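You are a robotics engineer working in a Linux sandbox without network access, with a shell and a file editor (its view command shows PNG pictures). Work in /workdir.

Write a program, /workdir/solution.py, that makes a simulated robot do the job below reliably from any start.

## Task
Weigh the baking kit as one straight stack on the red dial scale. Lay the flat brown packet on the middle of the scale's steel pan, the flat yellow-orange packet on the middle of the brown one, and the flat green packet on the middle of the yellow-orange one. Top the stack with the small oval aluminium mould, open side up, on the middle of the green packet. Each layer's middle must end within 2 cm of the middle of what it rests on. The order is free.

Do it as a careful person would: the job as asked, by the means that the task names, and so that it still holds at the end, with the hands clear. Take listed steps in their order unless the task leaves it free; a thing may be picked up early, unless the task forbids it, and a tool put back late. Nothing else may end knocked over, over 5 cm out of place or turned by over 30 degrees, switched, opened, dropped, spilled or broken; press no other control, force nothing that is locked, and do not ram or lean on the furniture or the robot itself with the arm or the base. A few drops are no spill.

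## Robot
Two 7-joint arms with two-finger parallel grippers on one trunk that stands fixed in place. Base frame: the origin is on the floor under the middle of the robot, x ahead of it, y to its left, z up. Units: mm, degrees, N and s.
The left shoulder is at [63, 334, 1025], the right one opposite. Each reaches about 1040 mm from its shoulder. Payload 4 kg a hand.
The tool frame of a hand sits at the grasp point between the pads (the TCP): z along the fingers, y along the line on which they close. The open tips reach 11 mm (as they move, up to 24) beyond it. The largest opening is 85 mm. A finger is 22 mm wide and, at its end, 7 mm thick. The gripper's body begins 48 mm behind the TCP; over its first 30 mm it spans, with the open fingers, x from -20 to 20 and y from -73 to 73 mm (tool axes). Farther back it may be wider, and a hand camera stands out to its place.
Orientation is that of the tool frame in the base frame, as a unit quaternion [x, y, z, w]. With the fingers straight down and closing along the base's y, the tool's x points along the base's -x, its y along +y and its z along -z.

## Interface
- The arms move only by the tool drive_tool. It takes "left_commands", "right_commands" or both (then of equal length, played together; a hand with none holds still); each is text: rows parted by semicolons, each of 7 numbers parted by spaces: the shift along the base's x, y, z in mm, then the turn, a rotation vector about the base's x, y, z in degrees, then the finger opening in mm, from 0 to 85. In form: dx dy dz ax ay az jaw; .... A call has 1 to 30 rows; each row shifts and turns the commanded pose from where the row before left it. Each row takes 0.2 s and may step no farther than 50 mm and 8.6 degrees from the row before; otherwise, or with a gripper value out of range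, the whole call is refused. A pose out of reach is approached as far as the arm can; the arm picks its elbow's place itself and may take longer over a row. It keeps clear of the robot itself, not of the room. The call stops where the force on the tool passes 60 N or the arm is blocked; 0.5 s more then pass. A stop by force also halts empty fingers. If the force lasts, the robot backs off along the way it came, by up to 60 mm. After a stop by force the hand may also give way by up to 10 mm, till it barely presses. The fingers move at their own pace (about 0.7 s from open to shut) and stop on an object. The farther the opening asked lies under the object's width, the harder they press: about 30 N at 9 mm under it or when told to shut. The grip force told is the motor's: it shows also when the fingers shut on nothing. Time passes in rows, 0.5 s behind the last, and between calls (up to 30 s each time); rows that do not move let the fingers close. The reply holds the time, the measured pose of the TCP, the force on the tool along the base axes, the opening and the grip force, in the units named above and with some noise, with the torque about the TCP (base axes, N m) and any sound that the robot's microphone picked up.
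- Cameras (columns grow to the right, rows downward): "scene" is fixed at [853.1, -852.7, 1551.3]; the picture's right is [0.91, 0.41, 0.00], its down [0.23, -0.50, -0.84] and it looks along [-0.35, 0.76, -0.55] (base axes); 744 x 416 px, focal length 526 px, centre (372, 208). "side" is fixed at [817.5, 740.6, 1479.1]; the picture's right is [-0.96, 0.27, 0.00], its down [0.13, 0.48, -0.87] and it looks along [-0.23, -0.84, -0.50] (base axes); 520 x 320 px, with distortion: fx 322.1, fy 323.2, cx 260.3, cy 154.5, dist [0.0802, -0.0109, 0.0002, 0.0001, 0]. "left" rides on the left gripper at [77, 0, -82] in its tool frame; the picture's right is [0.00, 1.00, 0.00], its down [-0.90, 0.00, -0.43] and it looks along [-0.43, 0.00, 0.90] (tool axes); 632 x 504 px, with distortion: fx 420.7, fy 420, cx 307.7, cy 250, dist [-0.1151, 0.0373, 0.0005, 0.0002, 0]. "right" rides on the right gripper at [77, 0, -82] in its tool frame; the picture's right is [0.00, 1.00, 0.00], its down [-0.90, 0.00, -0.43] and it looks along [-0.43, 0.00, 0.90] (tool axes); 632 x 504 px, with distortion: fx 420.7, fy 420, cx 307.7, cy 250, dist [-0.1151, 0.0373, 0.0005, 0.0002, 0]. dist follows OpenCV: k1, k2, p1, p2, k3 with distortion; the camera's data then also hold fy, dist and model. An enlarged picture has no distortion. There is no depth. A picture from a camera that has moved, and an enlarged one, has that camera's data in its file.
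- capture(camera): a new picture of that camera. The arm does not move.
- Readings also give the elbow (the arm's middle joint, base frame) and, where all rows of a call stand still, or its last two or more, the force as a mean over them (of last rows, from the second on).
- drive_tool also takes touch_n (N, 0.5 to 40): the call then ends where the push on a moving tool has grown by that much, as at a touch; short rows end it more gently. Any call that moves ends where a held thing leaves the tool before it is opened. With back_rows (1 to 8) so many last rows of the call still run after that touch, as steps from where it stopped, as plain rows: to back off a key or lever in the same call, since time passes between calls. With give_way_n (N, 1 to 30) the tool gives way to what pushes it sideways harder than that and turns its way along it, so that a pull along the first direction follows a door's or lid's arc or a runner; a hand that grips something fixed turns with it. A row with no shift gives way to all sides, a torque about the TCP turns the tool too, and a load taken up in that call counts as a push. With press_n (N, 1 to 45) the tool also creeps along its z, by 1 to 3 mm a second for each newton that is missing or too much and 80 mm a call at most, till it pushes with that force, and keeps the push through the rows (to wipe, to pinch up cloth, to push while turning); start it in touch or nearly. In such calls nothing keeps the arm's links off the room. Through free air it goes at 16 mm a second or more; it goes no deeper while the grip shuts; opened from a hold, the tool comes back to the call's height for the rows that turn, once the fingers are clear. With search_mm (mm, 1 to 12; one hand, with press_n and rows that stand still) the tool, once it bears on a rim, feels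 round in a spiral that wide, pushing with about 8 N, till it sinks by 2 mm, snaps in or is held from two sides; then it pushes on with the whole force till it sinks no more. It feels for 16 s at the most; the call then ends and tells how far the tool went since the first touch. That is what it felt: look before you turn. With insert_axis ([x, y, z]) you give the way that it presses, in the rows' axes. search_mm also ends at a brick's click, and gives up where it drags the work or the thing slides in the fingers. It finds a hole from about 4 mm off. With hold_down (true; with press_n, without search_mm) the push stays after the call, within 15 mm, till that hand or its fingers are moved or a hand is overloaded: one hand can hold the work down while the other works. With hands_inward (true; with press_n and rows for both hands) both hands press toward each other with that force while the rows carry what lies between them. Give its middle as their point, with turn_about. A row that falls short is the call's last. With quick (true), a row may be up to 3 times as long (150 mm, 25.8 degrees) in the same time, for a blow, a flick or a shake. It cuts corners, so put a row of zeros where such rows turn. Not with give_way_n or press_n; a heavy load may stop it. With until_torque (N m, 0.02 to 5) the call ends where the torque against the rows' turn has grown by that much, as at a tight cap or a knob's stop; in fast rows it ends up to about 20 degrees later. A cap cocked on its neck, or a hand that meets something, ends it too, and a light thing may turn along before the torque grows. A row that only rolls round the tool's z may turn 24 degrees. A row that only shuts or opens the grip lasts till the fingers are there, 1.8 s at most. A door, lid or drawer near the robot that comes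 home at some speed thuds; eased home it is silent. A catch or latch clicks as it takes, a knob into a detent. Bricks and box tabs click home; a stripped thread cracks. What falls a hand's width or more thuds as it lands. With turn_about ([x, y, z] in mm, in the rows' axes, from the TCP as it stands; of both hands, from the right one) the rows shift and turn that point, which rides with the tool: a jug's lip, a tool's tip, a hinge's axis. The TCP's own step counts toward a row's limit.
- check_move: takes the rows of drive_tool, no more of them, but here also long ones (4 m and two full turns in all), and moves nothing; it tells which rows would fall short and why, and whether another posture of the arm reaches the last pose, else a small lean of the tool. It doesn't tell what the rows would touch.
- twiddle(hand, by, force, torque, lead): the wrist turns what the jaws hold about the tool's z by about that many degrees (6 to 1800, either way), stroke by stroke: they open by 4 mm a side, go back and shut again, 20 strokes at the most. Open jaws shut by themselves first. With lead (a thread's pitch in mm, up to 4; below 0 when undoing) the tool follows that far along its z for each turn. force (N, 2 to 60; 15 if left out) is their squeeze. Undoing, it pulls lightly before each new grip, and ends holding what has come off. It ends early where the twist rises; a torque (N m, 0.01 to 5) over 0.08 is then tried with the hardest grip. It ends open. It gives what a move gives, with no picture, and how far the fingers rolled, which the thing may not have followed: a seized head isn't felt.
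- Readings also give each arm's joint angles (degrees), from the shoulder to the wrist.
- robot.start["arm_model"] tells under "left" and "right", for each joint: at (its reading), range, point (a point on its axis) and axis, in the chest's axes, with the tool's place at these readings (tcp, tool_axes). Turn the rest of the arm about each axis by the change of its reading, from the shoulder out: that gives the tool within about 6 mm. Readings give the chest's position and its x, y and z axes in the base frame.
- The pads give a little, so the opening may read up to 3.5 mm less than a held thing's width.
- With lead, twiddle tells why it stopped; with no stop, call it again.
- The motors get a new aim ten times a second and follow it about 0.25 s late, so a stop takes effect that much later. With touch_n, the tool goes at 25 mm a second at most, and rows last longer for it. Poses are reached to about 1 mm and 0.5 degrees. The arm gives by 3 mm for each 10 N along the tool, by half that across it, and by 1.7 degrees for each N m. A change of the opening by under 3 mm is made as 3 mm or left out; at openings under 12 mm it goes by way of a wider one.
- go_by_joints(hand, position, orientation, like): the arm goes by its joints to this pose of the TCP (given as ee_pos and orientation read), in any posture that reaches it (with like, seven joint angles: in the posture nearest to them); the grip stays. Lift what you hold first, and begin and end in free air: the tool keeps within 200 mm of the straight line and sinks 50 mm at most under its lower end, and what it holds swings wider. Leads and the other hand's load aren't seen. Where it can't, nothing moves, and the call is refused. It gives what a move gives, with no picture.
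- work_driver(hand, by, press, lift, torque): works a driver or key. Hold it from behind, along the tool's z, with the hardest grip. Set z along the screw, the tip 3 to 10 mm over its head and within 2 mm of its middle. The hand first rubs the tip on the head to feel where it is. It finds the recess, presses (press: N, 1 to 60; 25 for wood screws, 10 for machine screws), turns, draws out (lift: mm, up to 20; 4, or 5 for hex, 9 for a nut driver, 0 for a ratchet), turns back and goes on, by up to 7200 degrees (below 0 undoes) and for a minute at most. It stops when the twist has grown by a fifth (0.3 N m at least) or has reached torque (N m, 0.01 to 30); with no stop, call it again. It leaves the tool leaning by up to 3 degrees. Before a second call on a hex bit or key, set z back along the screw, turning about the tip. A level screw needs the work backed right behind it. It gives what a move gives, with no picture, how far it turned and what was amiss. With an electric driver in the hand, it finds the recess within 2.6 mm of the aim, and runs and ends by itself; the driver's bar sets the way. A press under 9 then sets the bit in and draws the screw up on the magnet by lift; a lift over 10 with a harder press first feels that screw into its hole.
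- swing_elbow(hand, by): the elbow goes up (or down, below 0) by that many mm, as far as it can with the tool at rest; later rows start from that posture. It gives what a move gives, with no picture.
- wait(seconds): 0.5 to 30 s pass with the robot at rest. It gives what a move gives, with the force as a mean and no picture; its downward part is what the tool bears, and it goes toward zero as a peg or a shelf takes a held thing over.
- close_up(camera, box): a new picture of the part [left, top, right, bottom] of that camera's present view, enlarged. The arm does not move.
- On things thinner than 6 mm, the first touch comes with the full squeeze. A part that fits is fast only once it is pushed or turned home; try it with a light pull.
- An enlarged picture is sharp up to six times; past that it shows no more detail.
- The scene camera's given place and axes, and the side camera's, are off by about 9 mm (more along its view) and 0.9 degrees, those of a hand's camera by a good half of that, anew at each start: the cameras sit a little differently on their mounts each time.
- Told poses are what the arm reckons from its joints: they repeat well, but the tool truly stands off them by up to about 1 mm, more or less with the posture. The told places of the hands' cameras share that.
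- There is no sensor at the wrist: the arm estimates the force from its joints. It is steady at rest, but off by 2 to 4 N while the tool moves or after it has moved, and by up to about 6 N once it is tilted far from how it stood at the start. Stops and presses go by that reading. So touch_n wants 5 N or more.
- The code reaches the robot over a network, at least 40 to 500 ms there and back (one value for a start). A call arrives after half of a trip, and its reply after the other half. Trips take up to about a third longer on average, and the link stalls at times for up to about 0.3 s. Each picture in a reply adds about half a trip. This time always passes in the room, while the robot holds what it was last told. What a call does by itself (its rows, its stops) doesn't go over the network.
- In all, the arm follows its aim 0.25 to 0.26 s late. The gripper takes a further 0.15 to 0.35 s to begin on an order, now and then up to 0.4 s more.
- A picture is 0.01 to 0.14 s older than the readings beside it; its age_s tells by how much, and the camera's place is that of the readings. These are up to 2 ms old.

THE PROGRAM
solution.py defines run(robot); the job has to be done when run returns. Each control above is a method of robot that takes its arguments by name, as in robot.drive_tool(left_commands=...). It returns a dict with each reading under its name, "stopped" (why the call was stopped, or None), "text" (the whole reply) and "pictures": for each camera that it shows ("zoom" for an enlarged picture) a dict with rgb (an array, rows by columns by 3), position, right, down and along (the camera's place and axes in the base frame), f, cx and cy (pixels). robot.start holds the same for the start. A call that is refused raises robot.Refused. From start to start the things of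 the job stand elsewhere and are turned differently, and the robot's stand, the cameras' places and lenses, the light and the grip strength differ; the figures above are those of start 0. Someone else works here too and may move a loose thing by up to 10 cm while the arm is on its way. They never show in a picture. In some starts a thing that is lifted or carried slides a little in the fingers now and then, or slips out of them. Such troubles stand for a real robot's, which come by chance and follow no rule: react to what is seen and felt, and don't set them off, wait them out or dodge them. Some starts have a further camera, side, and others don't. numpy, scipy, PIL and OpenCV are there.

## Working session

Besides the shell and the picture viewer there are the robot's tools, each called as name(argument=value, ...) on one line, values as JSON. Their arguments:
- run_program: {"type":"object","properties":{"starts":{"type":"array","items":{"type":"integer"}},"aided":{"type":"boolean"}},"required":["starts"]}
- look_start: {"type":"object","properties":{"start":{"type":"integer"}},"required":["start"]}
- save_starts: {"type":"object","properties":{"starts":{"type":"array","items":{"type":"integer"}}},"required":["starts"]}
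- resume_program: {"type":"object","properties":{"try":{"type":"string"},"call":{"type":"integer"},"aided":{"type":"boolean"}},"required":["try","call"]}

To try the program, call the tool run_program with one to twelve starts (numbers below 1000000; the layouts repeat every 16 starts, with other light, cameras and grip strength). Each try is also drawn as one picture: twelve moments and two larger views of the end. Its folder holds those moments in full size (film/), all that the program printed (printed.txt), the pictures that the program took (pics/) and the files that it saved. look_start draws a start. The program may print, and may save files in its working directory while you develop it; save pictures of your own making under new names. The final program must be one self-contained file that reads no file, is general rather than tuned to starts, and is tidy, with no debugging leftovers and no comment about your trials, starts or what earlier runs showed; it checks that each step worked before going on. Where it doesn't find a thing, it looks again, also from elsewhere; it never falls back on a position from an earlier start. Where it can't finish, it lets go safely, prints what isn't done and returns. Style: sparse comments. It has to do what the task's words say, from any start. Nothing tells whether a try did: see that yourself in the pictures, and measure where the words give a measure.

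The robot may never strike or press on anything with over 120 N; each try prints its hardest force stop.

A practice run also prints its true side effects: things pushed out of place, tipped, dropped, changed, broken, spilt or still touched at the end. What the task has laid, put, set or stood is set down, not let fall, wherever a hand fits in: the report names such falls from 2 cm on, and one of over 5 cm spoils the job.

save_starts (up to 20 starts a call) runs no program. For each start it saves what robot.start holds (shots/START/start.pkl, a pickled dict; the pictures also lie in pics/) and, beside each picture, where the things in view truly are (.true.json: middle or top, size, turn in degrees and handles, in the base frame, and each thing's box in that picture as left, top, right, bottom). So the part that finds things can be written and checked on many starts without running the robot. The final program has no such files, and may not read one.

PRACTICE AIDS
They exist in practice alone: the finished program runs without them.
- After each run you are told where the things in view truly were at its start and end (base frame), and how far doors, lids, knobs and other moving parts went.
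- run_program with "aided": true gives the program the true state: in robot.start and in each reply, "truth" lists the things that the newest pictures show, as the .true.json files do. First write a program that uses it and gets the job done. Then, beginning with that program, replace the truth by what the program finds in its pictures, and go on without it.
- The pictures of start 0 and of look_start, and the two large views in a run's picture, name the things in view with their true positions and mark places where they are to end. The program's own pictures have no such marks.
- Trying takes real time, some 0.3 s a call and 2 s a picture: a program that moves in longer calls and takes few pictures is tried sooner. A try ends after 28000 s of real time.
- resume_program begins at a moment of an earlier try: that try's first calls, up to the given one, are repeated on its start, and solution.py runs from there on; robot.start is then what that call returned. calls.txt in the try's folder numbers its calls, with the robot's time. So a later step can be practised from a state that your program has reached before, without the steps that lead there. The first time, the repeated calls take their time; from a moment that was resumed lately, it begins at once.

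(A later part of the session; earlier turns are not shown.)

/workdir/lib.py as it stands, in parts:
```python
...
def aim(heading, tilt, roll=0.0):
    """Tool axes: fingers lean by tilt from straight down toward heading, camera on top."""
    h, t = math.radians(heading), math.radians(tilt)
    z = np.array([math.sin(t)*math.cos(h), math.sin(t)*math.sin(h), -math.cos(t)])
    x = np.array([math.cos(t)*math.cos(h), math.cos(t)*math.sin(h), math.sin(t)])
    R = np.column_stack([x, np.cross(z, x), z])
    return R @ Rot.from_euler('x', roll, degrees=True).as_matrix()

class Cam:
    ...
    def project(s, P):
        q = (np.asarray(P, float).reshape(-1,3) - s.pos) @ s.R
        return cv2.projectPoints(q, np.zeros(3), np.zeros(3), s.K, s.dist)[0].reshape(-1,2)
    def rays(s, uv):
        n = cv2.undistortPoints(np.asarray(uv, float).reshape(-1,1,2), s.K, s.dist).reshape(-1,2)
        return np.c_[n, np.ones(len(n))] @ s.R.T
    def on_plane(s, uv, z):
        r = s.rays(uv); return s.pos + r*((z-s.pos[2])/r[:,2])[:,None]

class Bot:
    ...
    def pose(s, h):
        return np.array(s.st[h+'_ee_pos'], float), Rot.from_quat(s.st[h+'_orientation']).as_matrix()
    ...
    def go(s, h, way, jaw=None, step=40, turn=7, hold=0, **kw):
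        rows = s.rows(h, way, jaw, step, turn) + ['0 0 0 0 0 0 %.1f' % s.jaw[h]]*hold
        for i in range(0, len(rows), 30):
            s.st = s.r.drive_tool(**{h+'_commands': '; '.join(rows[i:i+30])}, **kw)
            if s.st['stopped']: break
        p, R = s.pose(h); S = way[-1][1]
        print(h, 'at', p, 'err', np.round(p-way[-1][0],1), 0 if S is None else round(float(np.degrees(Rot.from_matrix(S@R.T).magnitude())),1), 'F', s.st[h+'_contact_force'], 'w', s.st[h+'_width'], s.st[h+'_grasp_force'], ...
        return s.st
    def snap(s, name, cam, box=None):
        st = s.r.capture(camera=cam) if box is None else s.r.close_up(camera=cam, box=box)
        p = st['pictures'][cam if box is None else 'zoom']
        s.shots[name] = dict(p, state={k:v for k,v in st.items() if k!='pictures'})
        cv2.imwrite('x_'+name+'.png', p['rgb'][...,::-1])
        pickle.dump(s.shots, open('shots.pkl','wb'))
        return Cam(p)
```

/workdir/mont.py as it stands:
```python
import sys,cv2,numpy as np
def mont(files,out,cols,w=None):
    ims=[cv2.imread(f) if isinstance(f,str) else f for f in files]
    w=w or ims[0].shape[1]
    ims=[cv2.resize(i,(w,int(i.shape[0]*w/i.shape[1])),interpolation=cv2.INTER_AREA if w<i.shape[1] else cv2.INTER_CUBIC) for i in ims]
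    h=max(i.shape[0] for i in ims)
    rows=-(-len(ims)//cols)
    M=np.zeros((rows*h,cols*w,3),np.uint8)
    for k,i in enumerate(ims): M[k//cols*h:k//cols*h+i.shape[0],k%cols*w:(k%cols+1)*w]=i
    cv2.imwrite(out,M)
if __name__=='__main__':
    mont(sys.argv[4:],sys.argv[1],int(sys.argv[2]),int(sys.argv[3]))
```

```bash
cd /workdir; ls runs/004_start0 runs/004_start0/pics; cat runs/004_start0/calls.txt | cut -c1-150 | head -30; cd runs/004_start0; python3 ../../mont.py ../../v/a.png 3 632 x_r0.png x_r1.png x_r2.png x_r3.png x_r4.png x_sc4.png x_l0.png x_l1.png x_l2.png
```

```text
runs/004_start0:
calls.txt
film
film.png
pics
printed.txt
shots.pkl
solution.py
x_l0.png
x_l1.png
x_l2.png
x_r0.png
x_r1.png
x_r2.png
x_r3.png
x_r4.png
x_sc1.png
x_sc4.png
x_sc5.png
x_sd5.png

runs/004_start0/pics:
000_left.json
000_left.png
000_right.json
000_right.png
000_scene.json
000_scene.png
000_side.json
000_side.png
003_right.json
003_right.png
005_right.json
005_right.png
006_scene.json
006_scene.png
010_right.json
010_right.png
013_right.json
013_right.png
016_right.json
016_right.png
017_zoom.json
017_zoom.png
020_left.json
020_left.png
022_left.json
022_left.png
025_left.json
025_left.png
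026_zoom.json
026_zoom.png
027_zoom.json
027_zoom.png
1 6.2 s drive_tool
2 6.6 s capture
3 9.3 s drive_tool
4 9.7 s capture
5 10.4 s capture
6 13.6 s drive_tool
7 16.2 s drive_tool
8 16.6 s capture
9 22.8 s drive_tool
10 23.3 s capture
11 28.5 s drive_tool
12 28.9 s capture
13 29.6 s close_up
14 36.3 s drive_tool
15 36.7 s capture
16 39.5 s drive_tool
17 39.9 s capture
18 42.2 s drive_tool
19 42.6 s capture
20 43.2 s close_up
21 43.9 s close_up
```

View /workdir/v/a.png

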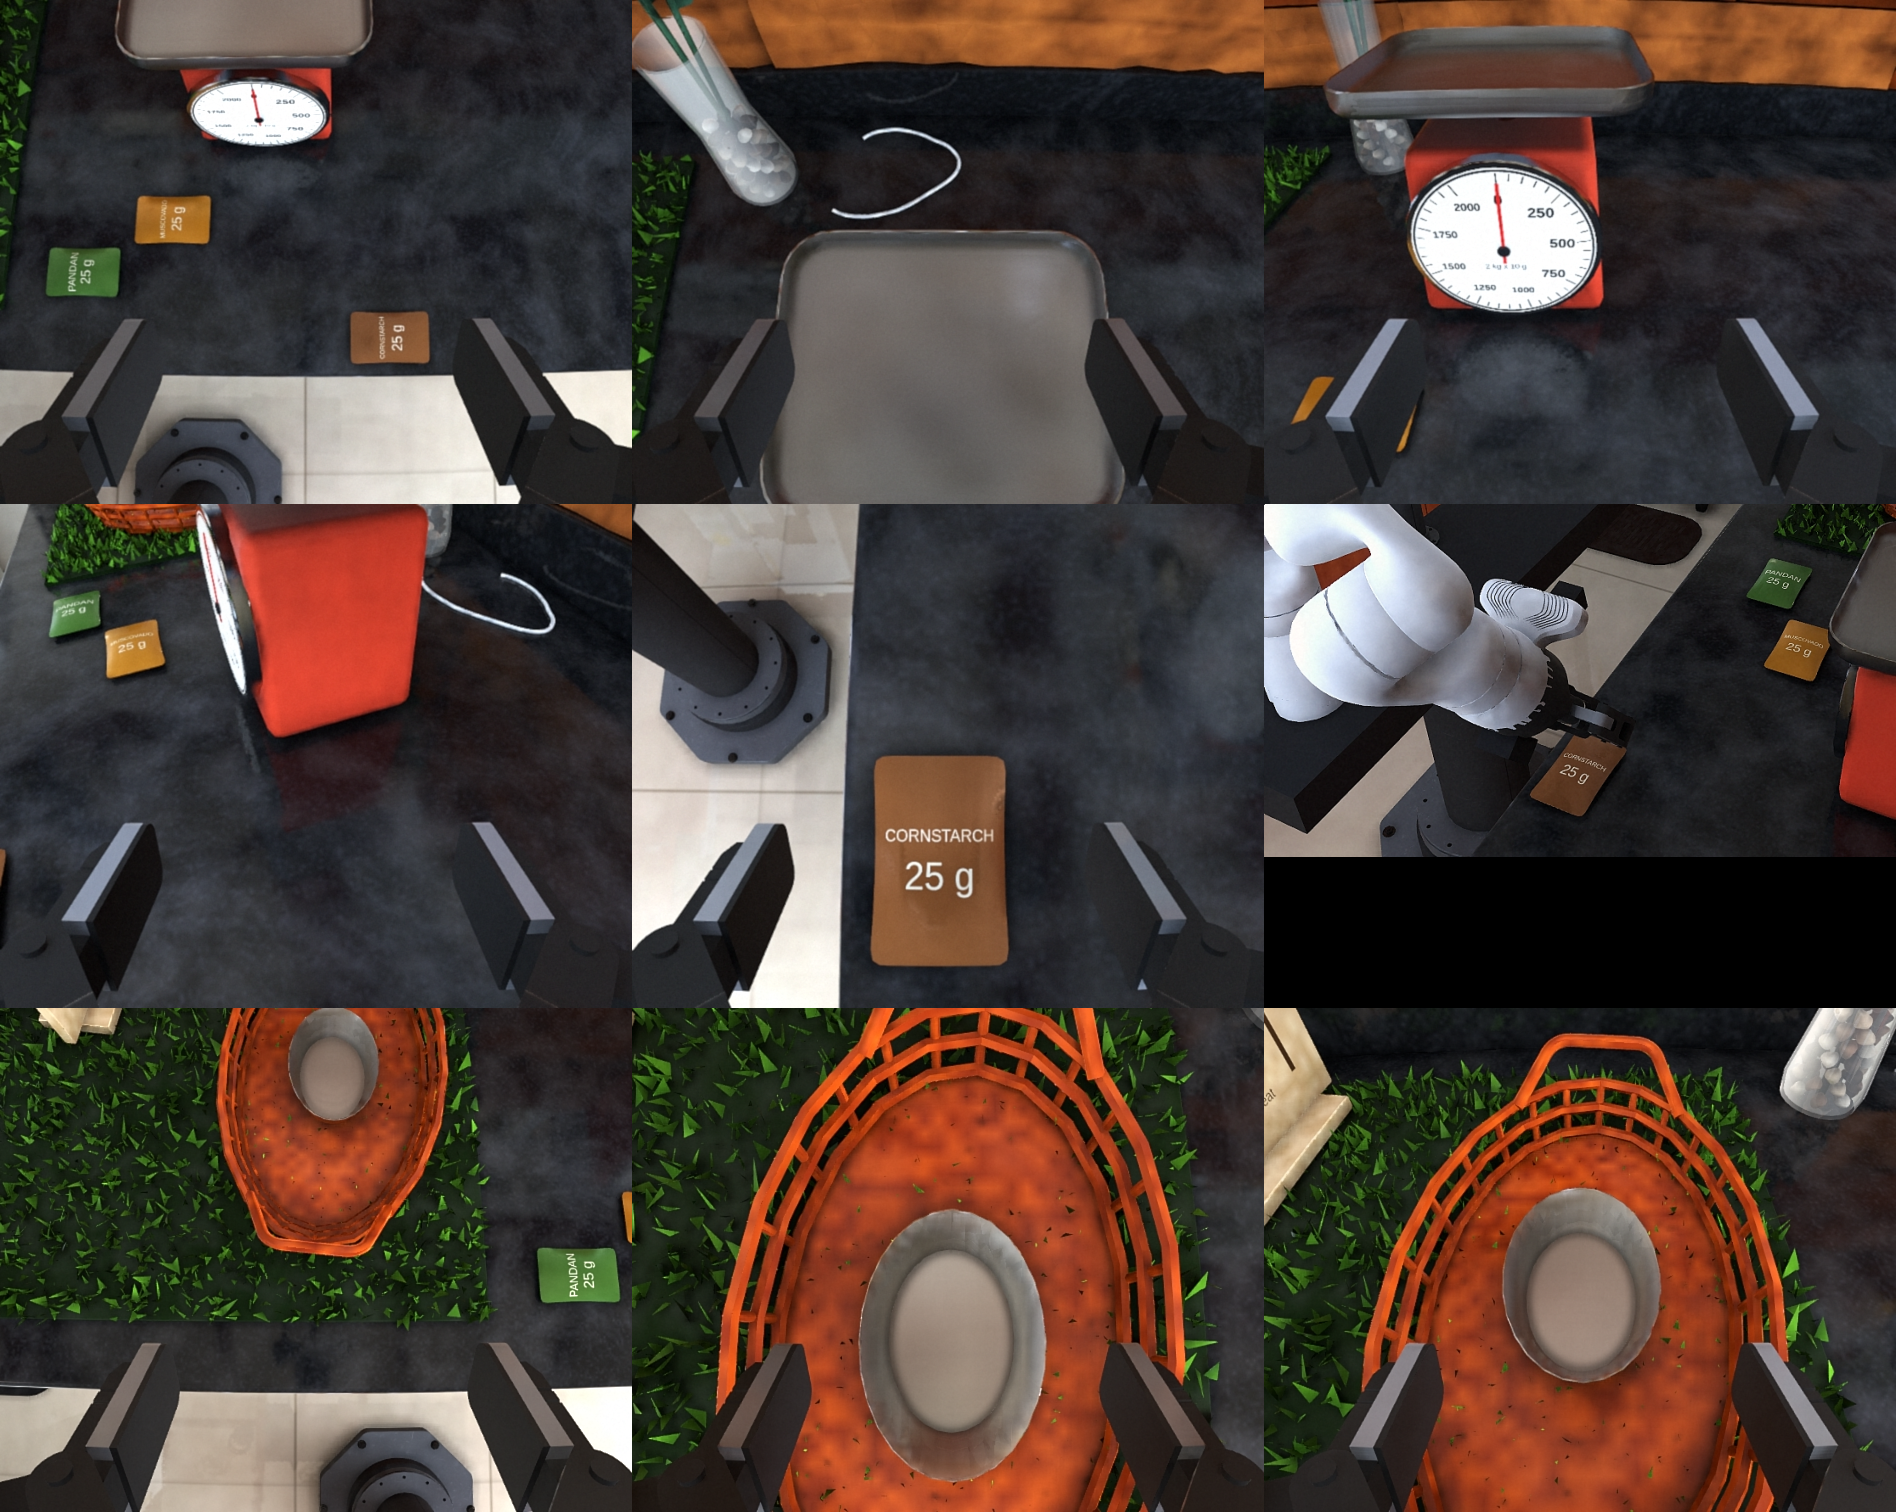

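```bash
cd /workdir; cat > m1.py <<'E'
from lib import *
from mont import mont
S=pickle.load(open('runs/004_start0/shots.pkl','rb'))
def ortho(c,z,x0,x1,y0,y1,s=2):
    xs=np.arange(x1,x0,-1/s); ys=np.arange(y1,y0,-1/s)
    X,Y=np.meshgrid(xs,ys,indexing='ij')
    uv=c.project(np.stack([X,Y,np.full_like(X,z)],-1)).reshape(*X.shape,2).astype(np.float32)
    im=cv2.remap(c.rgb,uv[...,0],uv[...,1],cv2.INTER_CUBIC)[...,::-1].copy()
    return im
def rrect(cx,cy,a,b,r,z):
    P=[]
    for sx,sy,t0 in((1,1,0),(-1,1,90),(-1,-1,180),(1,-1,270)):
        for t in np.radians(t0+np.arange(0,91,15)): P.append((cx+sx*(a-r)+r*np.cos(t),cy+sy*(b-r)+r*np.sin(t),z))
    return np.array(P)
def tri(obs):
    A=np.zeros((3,3));b=np.zeros(3)
    for n,uv in obs:
        c=Cam(S[n]); r=c.rays(uv)[0]; r/=np.linalg.norm(r); M=np.eye(3)-np.outer(r,r); A+=M; b+=M@c.pos
    return np.linalg.solve(A,b).round(1)
if __name__=='__main__':
    print('dial centre',tri([('r0',(259,119)),('r2',(239,251))]))
    for z in (1090,1095,1100):
        c=Cam(S['r1']); print(z,c.on_plane([(315,229),(143,315),(476,315),(129,475),(492,475)],z).round(1).tolist())
        c=Cam(S['r0']); print(c.on_plane([(245,58),(115,25),(373,25)],z).round(1).tolist())
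        c=Cam(S['r2']); print(c.on_plane([(215,90),(62,85),(391,78),(240,26)],z).round(1).tolist())
    c=Cam(S['r4']); print('packet',c.on_plane([(243,252),(373,252),(240,461),(377,461),(243,350),(373,350)],886).round(1).tolist())
    print('edge',c.on_plane([(227,2),(208,500)],880).round(1).tolist())
    c=Cam(S['l1']); print('rim',c.on_plane([(320,201),(322,472),(227,340),(414,340)],935).round(1).tolist())
    print('floor',c.on_plane([(320,238),(322,430),(255,335),(385,335)],900).round(1).tolist())
    c=Cam(S['r2']); print('body',c.on_plane([(163,308),(338,306)],880).round(1).tolist())
    c=Cam(S['r3']); print('body',c.on_plane([(275,235),(410,195)],880).round(1).tolist())
    print('bodytop',tri([('r2',(333,147)),('r3',(243,22))]), tri([('r2',(324,117)),('r3',(426,3))]))
    print('dial',tri([('r2',(235,168)),('r0',(257,81))]),tri([('r2',(241,311)),('r0',(261,146))]),tri([('r2',(146,235)),('r0',(188,113))]),tri([('r2',(334,238)),('r0',(330,112))]))
    print(S['r4']['state']['truth'])
    mont(['runs/004_start0/x_sc5.png','runs/004_start0/x_sd5.png','runs/004_start0/x_sc1.png',cv2.imread('runs/004_start0/x_r3.png')[60:200,30:190]],'v/a.png',2,700)
E
python3 m1.py
```

```text
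dial centre [ 740.5 -250.2  971.5]
1090 [[900.4, -254.2, 1090.0], [843.8, -148.9, 1090.0], [843.9, -352.2, 1090.0], [753.6, -150.6, 1090.0], [753.7, -351.5, 1090.0]]
[[730.6, -252.8, 1090.0], [763.9, -147.8, 1090.0], [760.4, -350.6, 1090.0]]
[[745.6, -247.1, 1090.0], [764.4, -144.6, 1090.0], [768.7, -353.9, 1090.0], [930.1, -238.5, 1090.0]]
1095 [[898.4, -254.1, 1095.0], [842.9, -150.9, 1095.0], [842.9, -350.2, 1095.0], [754.4, -152.6, 1095.0], [754.6, -349.5, 1095.0]]
[[727.2, -253.7, 1095.0], [759.8, -150.6, 1095.0], [756.4, -349.7, 1095.0]]
[[730.6, -250.4, 1095.0], [748.2, -154.1, 1095.0], [752.2, -350.6, 1095.0], [903.7, -242.3, 1095.0]]
1100 [[896.3, -254.0, 1100.0], [841.9, -152.9, 1100.0], [842.0, -348.2, 1100.0], [755.3, -154.6, 1100.0], [755.4, -347.5, 1100.0]]
[[723.7, -254.5, 1100.0], [755.8, -153.3, 1100.0], [752.4, -348.8, 1100.0]]
[[715.5, -253.6, 1100.0], [732.0, -163.6, 1100.0], [735.8, -347.3, 1100.0], [877.3, -246.0, 1100.0]]
packet [[485.0, -348.5, 886.0], [543.0, -348.3, 886.0], [485.5, -437.9, 886.0], [543.3, -437.9, 886.0], [486.0, -391.4, 886.0], [542.1, -391.3, 886.0]]
edge [[470.4, -211.6, 880.0], [470.8, -456.8, 880.0]]
rim [[866.8, 224.4, 935.0], [736.5, 223.9, 935.0], [797.7, 269.4, 935.0], [797.6, 179.3, 935.0]]
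floor [[854.6, 223.4, 900.0], [747.0, 222.7, 900.0], [799.0, 260.2, 900.0], [798.9, 186.9, 900.0]]
body [[766.6, -165.7, 880.0], [769.6, -330.4, 880.0]]
body [[755.8, -315.0, 880.0], [883.7, -312.6, 880.0]]
bodytop [ 752.3 -317.5 1051.6] [ 863.2 -315.4 1036.9]
dial [ 741.6 -255.2 1040.4] [ 738.6 -245.5  907.5] [ 741.1 -181.4  986.1] [ 743.  -321.7  981.8]
[{'name': 'cornstarch packet', 'centre': [514.0, -395.0, 886.0], 'size': [55.0, 83.0, 12.0], 'yaw': 0.0, 'tilt': 0, 'foot_top_z': [880.0, 892.0]}, {'name': 'dial scale pan', 'top': [810.0, -250.0, 1080.0], 'size': [170.0, 140.0], 'yaw': -90.0}, {'name': 'muscovado packet', 'centre': [652.0, -139.0, 886.0], 'size': [55.0, 83.0, 12.0], 'yaw': 0.0, 'tilt': 0, 'foot_top_z': [880.0, 892.0]}, {'name': 'pandan packet', 'centre': [588.0, -32.0, 886.0], 'size': [55.0, 83.0, 12.0], 'yaw': 0.0, 'tilt': 0, 'foot_top_z': [880.0, 892.0]}, {'name': 'llanera mould', 'centre': [801.0, 230.0, 916.0], 'size': [133.0, 92.0, 37.0], 'yaw': 0.0, 'tilt': 0, 'foot_top_z': [898.0, 935.0]}, {'name': 'dial scale', 'centre': [807.0, -250.0, 962.0], 'size': [160.0, 135.0, 165.0], 'yaw': -90.0, 'tilt': 0, 'foot_top_z': [880.0, 1045.0]}, {'name': 'scale pan', 'centre': [810.0, -250.0, 1081.0], 'moves': 'slides', 'axis': [0.0, 0.0, -1.0], 'now': -0.0, 'shut_open': [-3.0, 24.0]}]
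```

View /workdir/v/a.png

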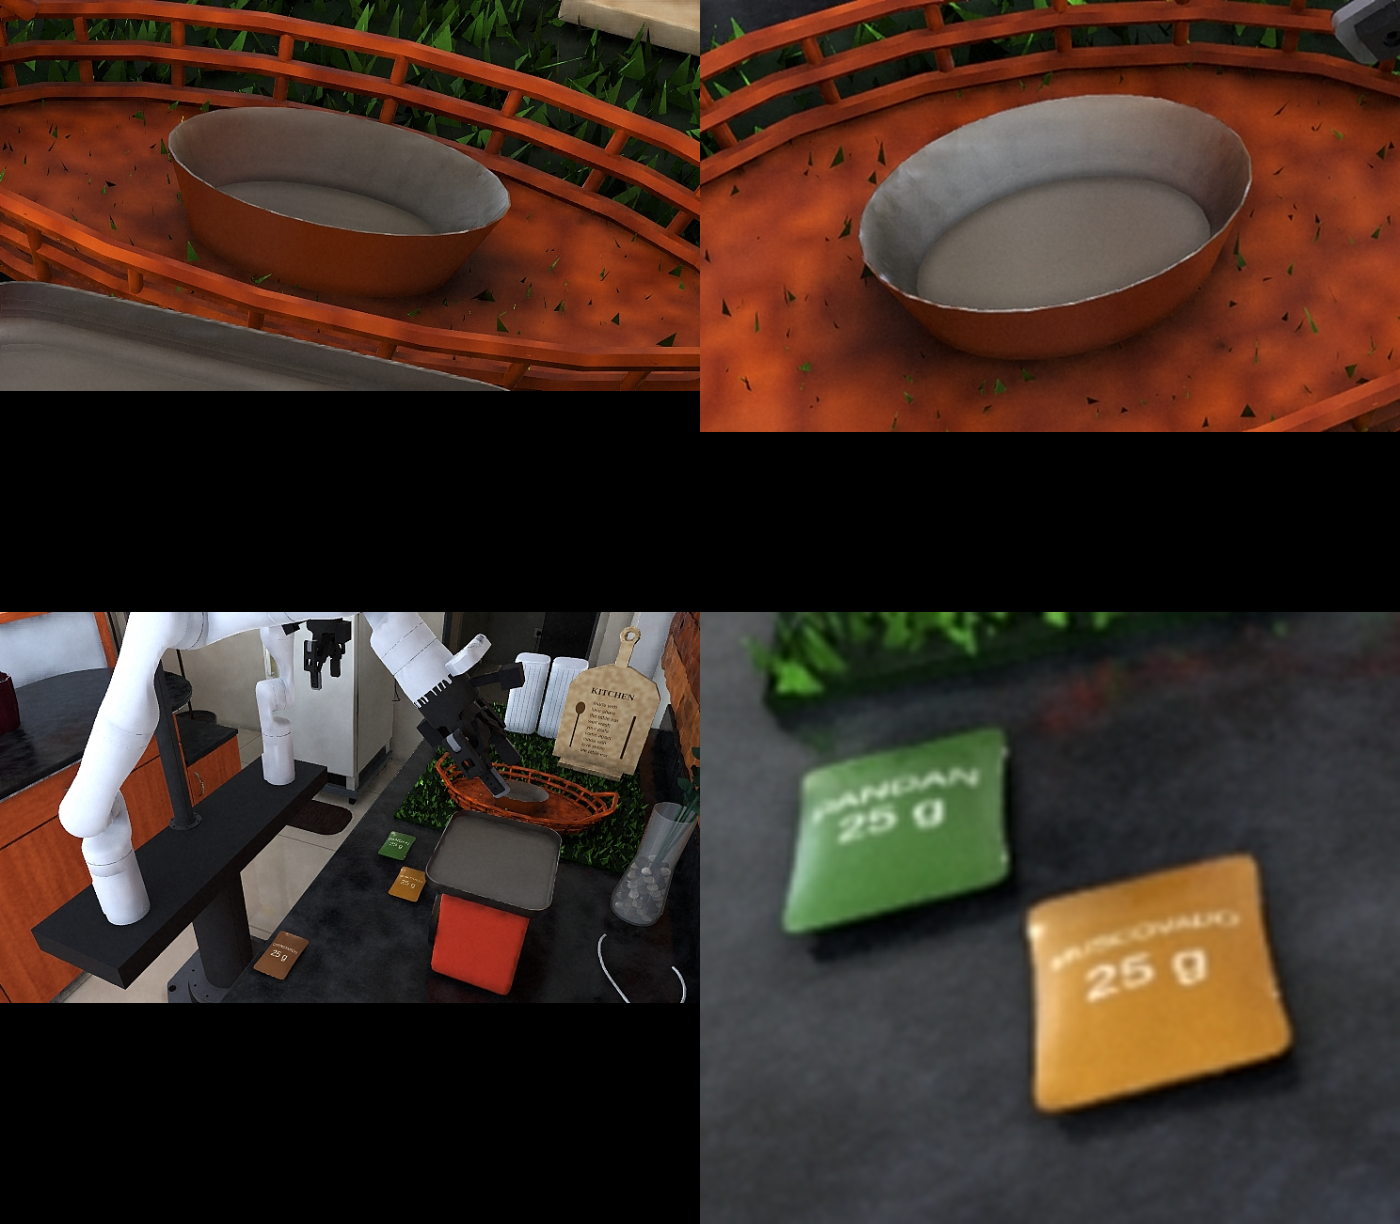

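```bash
cd /workdir; cat >> lib.py <<'E'

def ext(w):
    s = w/2/57.15 - 0.092
    return 11 + 57.15*(math.sqrt(1-s*s) - 0.758)
def truth(b, *names):
    st = b.r.capture(camera='scene')
    for t in st['truth']:
        if any(n in t['name'] for n in names): print('   TRUE', t['name'], t.get('centre'), t.get('yaw'), t.get('tilt'), t.get('foot_top_z'), t.get('now',''))
    return {t['name']:t for t in st['truth']}
E
cat > solution.py <<'E'
import sys; sys.path.insert(0,'/workdir')
from lib import *
def run(robot):
    b=Bot(robot); R='right'
    b.go(R,[((420,-330,1260),aim(90,10)),((560,-450,1050),aim(90,35))],jaw=55)
    b.go('left',[((380,150,1150),aim(-90,10)),((380,150,1150),aim(-90,10))])
    b.snap('sd0','side',[230,60,380,200]); b.snap('sc0','scene',[100,100,420,416])
    for w,t in ((55,35),(70,35),(2,35),(55,0)):
        b.go(R,[((600,-480,925),aim(90,t))],jaw=w,hold=3)
        b.go(R,[((600,-480,885),None)],step=2,touch_n=6)
        print('expected',880+ext(w)*math.cos(math.radians(t))+11*math.sin(math.radians(t)), b.st['text'][:200])
    b.go(R,[((600,-480,950),aim(90,35))],jaw=72)
    b.go(R,[((514,-400,950),aim(90,35))])
    b.go(R,[((514,-400,904.5),aim(90,35))],step=10)
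    truth(b,'corn')
    for w in (60,56,53,50,47):
        b.go(R,[((514,-400,904.5),aim(90,35))],jaw=w)
    truth(b,'corn')
    b.go(R,[((514,-400,960),aim(90,35))],step=15)
    truth(b,'corn'); b.snap('r0','right'); b.snap('sc1','scene',[220,270,360,400])
    b.go(R,[((600,-350,1150),aim(30,35)),((805,-250,1150),aim(5,35))],step=30)
    truth(b,'corn','pan'); b.snap('r1','right')
    b.go(R,[((805,-250,1112),aim(5,35))],step=15)
    b.go(R,[((805,-250,1090),aim(5,35))],step=1,touch_n=5)
    truth(b,'corn','pan')
    b.go(R,[((805,-250,1104),aim(5,35))],step=2)
    truth(b,'corn','pan')
    b.go(R,[((805,-250,1104),aim(5,35))],jaw=72)
    b.go(R,[((790,-250,1160),aim(5,35))])
    truth(b,'corn','pan'); b.snap('r2','right')
    # drag by pressing on top
    b.go(R,[((600,-250,1160),aim(5,35)),((630,-139,960),aim(0,25))],jaw=30)
    b.go(R,[((646,-139,930),aim(0,25))],step=15)
    b.go(R,[((646,-139,905),aim(0,25))],step=2,touch_n=6)
    truth(b,'musc')
    p,_=b.pose(R)
    b.go(R,[(p+(-60,-60,0),aim(0,25))],step=10)
    truth(b,'musc')
    p,_=b.pose(R)
    b.go(R,[(p,aim(-45,25))],turn=5)
    truth(b,'musc')
    b.go(R,[(p+(0,0,60),None)])
    truth(b,'musc'); b.snap('r3','right')
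    b.go(R,[((500,-330,1200),aim(0,35))])
    # mould wall
    L='left'
    b.go(L,[((520,250,1200),aim(0,35)),((790,190,1030),aim(0,35))],jaw=40)
    sl=14
    A=Rot.from_euler('x',sl,degrees=True).as_matrix()@aim(0,35)
    c=np.array([801,230-46+4,935-16.]); tcp=c-A[:,2]*12
    b.go(L,[(tcp+(0,-12,50),A),(tcp,A)],step=10)
    truth(b,'mould'); b.snap('l0','left')
    b.go(L,[(tcp,A)],jaw=0)
    truth(b,'mould'); b.snap('l1','left')
    b.go(L,[(tcp+(0,0,100),A)],step=15)
    truth(b,'mould'); b.snap('l2','left'); b.snap('sd2','side',[130,170,290,300]); b.snap('sc2','scene',[450,90,650,230])
    b.go(L,[((700,50,tcp[2]+100),A),((700,-10,tcp[2]-17),A)],step=15)
    truth(b,'mould')
    b.go(L,[(b.pose(L)[0],A)],jaw=25)
    truth(b,'mould')
    b.go(L,[(b.pose(L)[0]+(0,-12,50),A)])
    truth(b,'mould')
    b.go(L,[((690,40,1030),aim(0,35))],jaw=85); b.snap('l3','left')
E
```

```text
(no output)
```

run_program(starts=[0], aided=true)

```text
start 0: the program ran to its end; ended at 123 s after 70 calls; force stops 0; side effects: none; picture: runs/005_start0/film.png
truly, at the start (base frame, mm): cornstarch packet middle [514.0, -395.0, 886.0], turned 0.0 degrees; dial scale pan top [810.0, -250.0, 1080.0], turned -90.0 degrees; muscovado packet middle [652.0, -139.0, 886.0], turned 0.0 degrees; pandan packet middle [588.0, -32.0, 886.0], turned 0.0 degrees; llanera mould middle [801.0, 230.0, 916.0], turned 0.0 degrees
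truly, at the end (base frame, mm): cornstarch packet middle [809.0, -249.0, 1087.0], turned -85.0 degrees; dial scale pan top [810.0, -250.0, 1080.0], turned -90.0 degrees; muscovado packet middle [630.0, -161.0, 886.0], turned 1.0 degrees; pandan packet middle [588.0, -32.0, 886.0], turned 0.0 degrees; llanera mould middle [707.0, 31.0, 898.0], turned 4.0 degrees; rattan basket middle [801.0, 230.0, 933.0], turned -6.0 degrees; scale pan middle [810.0, -250.0, 1080.0], slid to 0.3 (shut -3.0, open 24.0); dial scale middle [807.0, -250.0, 962.0], turned -90.0 degrees; glass vase middle [1056.0, -30.0, 990.0], turned 0.0 degrees; eucalyptus bunch middle [1082.0, -34.0, 1158.0], turned 1.0 degrees
truly, parts that move: scale pan slides from -3 (shut) to 24 (open) mm: -0 at the start, -0 to 2.5 on the way, 0.3 at the end
92.0] 
right at [ 586.2 -198.5  917.9] err [0.2 0.  0.3] 0.3 F [0.0, -0.3, -0.6] w 30.0 0.1 q [66.5, 50.6, 72.5, 93.4, -34.5, 53.2, -37.2] elbow [200.0, -32.0, 1287.1] stop None pics []
   TRUE muscovado packet [630.0, -161.0, 886.0] 1.0 0 [880.0, 892.0] 
right at [ 585.8 -198.9  976.8] err [-0.2 -0.4 -0.8] 0 F [0.1, -0.6, -1.1] w 30.0 0.1 q [67.7, 47.0, 77.0, 88.4, -30.8, 60.9, -37.9] elbow [188.1, -45.0, 1306.9] stop None pics []
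   TRUE muscovado packet [630.0, -161.0, 886.0] 1.0 0 [880.0, 892.0] 
right at [ 500.2 -328.7 1200.6] err [0.2 1.3 0.6] 0.3 F [0.9, -1.0, -0.2] w 30.0 0.0 q [118.8, 13.8, 137.9, 96.2, -21.6, 61.1, 22.3] elbow [24.1, -229.9, 1432.2] stop None pics []
left at [ 790.3  189.4 1029.6] err [ 0.3 -0.6 -0.4] 0.2 F [0.6, -2.4, 0.0] w 40.4 0.0 q [17.1, 38.9, 6.2, 63.8, 5.3, 43.7, -16.3] elbow [314.1, 256.9, 1352.0] stop None pics []
left at [793.6 186.6 929.6] err [-0.5  1.   1.1] 0.3 F [0.3, -1.1, 2.9] w 40.4 0.0 q [28.9, 47.7, 17.7, 68.6, 16.7, 36.4, -27.0] elbow [336.9, 183.9, 1306.0] stop None pics []
   TRUE llanera mould [801.0, 229.0, 916.0] 0.0 0 [898.0, 935.0] 
left at [794.3 184.7 928.8] err [ 0.2 -0.9  0.3] 0.3 F [-1.3, -1.9, 4.4] w 7.6 29.7 q [29.1, 48.0, 17.8, 68.3, 16.8, 36.5, -27.1] elbow [337.0, 181.9, 1304.7] stop None pics []
   TRUE llanera mould [800.0, 225.0, 916.0] 4.0 0 [898.0, 935.0] 
left at [ 793.7  185.8 1027.4] err [-0.4  0.2 -1.1] 0.4 F [-1.1, -1.5, -2.2] w 7.6 29.4 q [26.9, 42.6, 15.1, 59.2, 15.0, 49.4, -21.0] elbow [317.9, 204.9, 1333.0] stop None pics []
   TRUE llanera mould [800.0, 226.0, 1014.0] 4.0 1 [995.0, 1033.0] 
left at [701.1  -9.6 911.4] err [ 1.1  0.4 -0.1] 0.5 F [-0.8, -3.2, 1.7] w 7.6 29.2 q [50.4, 51.8, 21.2, 64.6, 20.6, 46.8, -46.8] elbow [275.9, 78.0, 1283.0] stop None pics []
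   TRUE llanera mould [707.0, 31.0, 899.0] 3.0 0 [880.0, 918.0] 
left at [700.8  -9.6 911.4] err [-0.3  0.   0. ] 0.1 F [-1.3, -3.2, 1.6] w 25.2 0.1 q [50.5, 51.9, 21.2, 64.2, 20.4, 47.2, -47.1] elbow [275.8, 77.0, 1283.2] stop None pics []
   TRUE llanera mould [707.0, 31.0, 898.0] 4.0 0 [880.0, 917.0] 
left at [700.4 -21.5 961. ] err [-0.4  0.1 -0.4] 0.2 F [-0.5, -2.1, -0.8] w 25.2 0.1 q [50.2, 50.0, 20.2, 57.9, 19.6, 54.9, -44.0] elbow [272.2, 84.9, 1293.0] stop None pics []
   TRUE llanera mould [707.0, 31.0, 898.0] 4.0 0 [880.0, 917.0] 
left at [ 689.7   39.6 1030.8] err [-0.3 -0.4  0.8] 0.3 F [1.4, -1.8, 2.4] w 85.2 0.0 q [40.9, 34.1, 14.7, 73.2, 13.3, 43.4, -38.1] elbow [243.1, 179.1, 1371.8] stop None pics []
```

```bash
cd /workdir/runs/005_start0; sed -e 's/ q \[.*\] stop/ stop/; s/ pics \[\]//' printed.txt | grep -v '^left_\|^right_' | cut -c1-190 | head -66;  python3 ../../mont.py ../../v/a.png 3 600 x_sd0.png x_sc0.png x_sc1.png x_r0.png x_r1.png x_r2.png x_l2.png x_sd2.png x_l3.png
```

```text
right at [ 559.9 -450.5 1049.6] err [-0.1 -0.5 -0.4] 0.3 F [-1.5, 0.6, -1.1] w 55.2 0.0 stop None
left at [ 380.1  151.  1150.6] err [0.1 1.  0.6] 0.2 F [0.3, -1.9, 0.5] w 85.2 0.1 stop None
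right at [ 600.6 -479.4  925.3] err [0.6 0.6 0.3] 0.1 F [0.3, 0.0, -0.3] w 55.2 0.1 stop None
right at [ 600.9 -479.2  902.4] err [ 0.9  0.8 17.4] 0 F [0.8, 0.8, 1.2] w 55.2 0.3 stop stopped in row 15 (right hand): the force on the tool changed by as much as was asked; the commanded 
expected 902.9581595337684 clock: 16.0
right at [ 599.5 -480.3  925. ] err [-0.5 -0.3  0. ] 0.2 F [0.7, 0.0, -1.0] w 70.4 0.1 stop None
right at [ 599.7 -480.5  899.5] err [-0.3 -0.5 14.5] 0 F [0.4, -0.5, 2.0] w 70.4 0.1 stop stopped in row 16 (right hand): the force on the tool changed by as much as was asked; the commanded
expected 899.8099175657097 clock: 21.9
right at [ 599.5 -479.5  925.2] err [-0.5  0.5  0.2] 0.4 F [-0.3, -0.4, -1.4] w 2.0 0.0 stop None
right at [ 599.7 -479.7  906.1] err [-0.3  0.3 21.1] 0 F [0.0, 0.3, 1.9] w 2.0 0.1 stop stopped in row 12 (right hand): the force on the tool changed by as much as was asked; the commanded p
expected 906.5190271881344 clock: 27.1
right at [ 600.2 -480.8  924.6] err [ 0.2 -0.8 -0.4] 0.2 F [1.1, -0.2, -0.9] w 54.8 0.0 stop None
right at [ 600.2 -480.6  900.1] err [ 0.2 -0.6 15.1] 0 F [0.1, -0.4, 2.7] w 55.2 0.0 stop stopped in row 14 (right hand): the force on the tool changed by as much as was asked; the commanded
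expected 900.3244548432492 clock: 33.6
right at [ 600.8 -480.6  950.4] err [ 0.8 -0.6  0.4] 0.2 F [0.1, 0.8, -1.3] w 72.0 0.2 stop None
right at [ 513.5 -398.9  949.3] err [-0.5  1.1 -0.7] 0.1 F [1.1, 0.6, -0.1] w 72.0 0.1 stop None
right at [ 513.9 -400.3  904.4] err [-0.1 -0.3 -0.1] 0.3 F [0.7, -0.5, 1.7] w 72.0 0.1 stop None
   TRUE cornstarch packet [514.0, -395.0, 886.0] 0.0 0 [880.0, 892.0] 
right at [ 514.7 -399.9  905. ] err [0.7 0.1 0.5] 0.6 F [0.1, -0.9, -0.1] w 60.0 0.0 stop None
right at [ 513.6 -399.8  904.2] err [-0.4  0.2 -0.3] 0.2 F [0.5, -1.0, -0.4] w 56.0 0.1 stop None
right at [ 514.1 -400.5  904.2] err [ 0.1 -0.5 -0.3] 0.5 F [-0.1, 1.3, -0.8] w 55.2 17.3 stop None
right at [ 513.9 -399.4  905.4] err [-0.1  0.6  0.9] 0.3 F [0.0, 0.1, -1.0] w 55.2 17.3 stop None
right at [ 514.1 -400.3  904.8] err [ 0.1 -0.3  0.3] 0.2 F [0.6, 0.6, 2.5] w 55.2 22.8 stop None
   TRUE cornstarch packet [514.0, -395.0, 886.0] 0.0 0 [880.0, 893.0] 
right at [ 513.8 -400.1  959.6] err [-0.2 -0.1 -0.4] 0.4 F [-1.1, 0.6, -2.3] w 55.2 23.5 stop None
   TRUE cornstarch packet [514.0, -395.0, 941.0] 0.0 1 [935.0, 948.0] 
right at [ 805.6 -249.7 1149.5] err [ 0.6  0.3 -0.5] 0.4 F [0.1, -1.8, -0.9] w 55.2 22.8 stop None
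   TRUE cornstarch packet [809.0, -248.0, 1131.0] -85.0 1 [1125.0, 1138.0] 
   TRUE dial scale pan None -90.0 None None 
   TRUE pandan packet [588.0, -32.0, 886.0] 0.0 0 [880.0, 892.0] 
   TRUE scale pan [810.0, -250.0, 1081.0] None None None -0.0
right at [ 804.4 -249.8 1112.8] err [-0.6  0.2  0.8] 0.4 F [-0.5, -1.5, -1.1] w 55.2 22.9 stop None
right at [ 804.5 -249.6 1103.3] err [-0.5  0.4 13.3] 0.4 F [1.1, -1.6, 1.9] w 55.2 23.3 stop stopped in row 14 (right hand): the force on the tool changed by as much as was asked; the comman
   TRUE cornstarch packet [809.0, -248.0, 1085.0] -85.0 0 [1078.0, 1091.0] 
   TRUE dial scale pan None -90.0 None None 
   TRUE pandan packet [588.0, -32.0, 886.0] 0.0 0 [880.0, 892.0] 
   TRUE scale pan [810.0, -250.0, 1078.0] None None None 2.5
right at [ 804.6 -250.1 1103.6] err [-0.4 -0.1 -0.4] 0.4 F [0.2, -0.7, 1.0] w 55.2 23.2 stop None
   TRUE cornstarch packet [809.0, -249.0, 1085.0] -85.0 0 [1079.0, 1091.0] 
   TRUE dial scale pan None -90.0 None None 
   TRUE pandan packet [588.0, -32.0, 886.0] 0.0 0 [880.0, 892.0] 
   TRUE scale pan [810.0, -250.0, 1079.0] None None None 2.0
right at [ 806.2 -250.4 1103.8] err [ 1.2 -0.4 -0.2] 0.5 F [0.0, -0.1, 0.3] w 72.0 0.1 stop None
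right at [ 788.7 -250.2 1159.3] err [-1.3 -0.2 -0.7] 0.7 F [1.0, -1.5, -0.7] w 72.0 0.0 stop None
   TRUE cornstarch packet [809.0, -249.0, 1087.0] -85.0 0 [1081.0, 1093.0] 
   TRUE dial scale pan None -90.0 None None 
   TRUE pandan packet [588.0, -32.0, 886.0] 0.0 0 [880.0, 892.0] 
   TRUE scale pan [810.0, -250.0, 1080.0] None None None 0.3
right at [ 630.6 -138.9  961.1] err [0.6 0.1 1.1] 0.4 F [0.2, -1.3, 0.2] w 30.0 0.0 stop None
right at [ 646.  -139.6  930.2] err [ 0.  -0.6  0.2] 0.2 F [-1.1, -0.3, 0.7] w 30.0 0.2 stop None
right at [ 646.5 -138.6  918.3] err [ 0.5  0.4 13.3] 0.3 F [-0.6, -1.0, 1.9] w 30.0 0.1 stop stopped in row 9 (right hand): the force on the tool changed by as much as was asked; the command
   TRUE muscovado packet [652.0, -139.0, 886.0] 0.0 0 [880.0, 892.0] 
right at [ 586.  -198.5  917.6] err [-0.5  0.1 -0.7] 0.2 F [-0.4, -1.3, 0.0] w 30.0 0.1 stop None
   TRUE muscovado packet [630.0, -161.0, 886.0] 1.0 0 [880.0, 892.0] 
right at [ 586.2 -198.5  917.9] err [0.2 0.  0.3] 0.3 F [0.0, -0.3, -0.6] w 30.0 0.1 stop None
   TRUE muscovado packet [630.0, -161.0, 886.0] 1.0 0 [880.0, 892.0] 
right at [ 585.8 -198.9  976.8] err [-0.2 -0.4 -0.8] 0 F [0.1, -0.6, -1.1] w 30.0 0.1 stop None
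   TRUE muscovado packet [630.0, -161.0, 886.0] 1.0 0 [880.0, 892.0] 
right at [ 500.2 -328.7 1200.6] err [0.2 1.3 0.6] 0.3 F [0.9, -1.0, -0.2] w 30.0 0.0 stop None
left at [ 790.3  189.4 1029.6] err [ 0.3 -0.6 -0.4] 0.2 F [0.6, -2.4, 0.0] w 40.4 0.0 stop None
left at [793.6 186.6 929.6] err [-0.5  1.   1.1] 0.3 F [0.3, -1.1, 2.9] w 40.4 0.0 stop None
   TRUE llanera mould [801.0, 229.0, 916.0] 0.0 0 [898.0, 935.0] 
left at [794.3 184.7 928.8] err [ 0.2 -0.9  0.3] 0.3 F [-1.3, -1.9, 4.4] w 7.6 29.7 stop None
   TRUE llanera mould [800.0, 225.0, 916.0] 4.0 0 [898.0, 935.0] 
left at [ 793.7  185.8 1027.4] err [-0.4  0.2 -1.1] 0.4 F [-1.1, -1.5, -2.2] w 7.6 29.4 stop None
   TRUE llanera mould [800.0, 226.0, 1014.0] 4.0 1 [995.0, 1033.0] 
```

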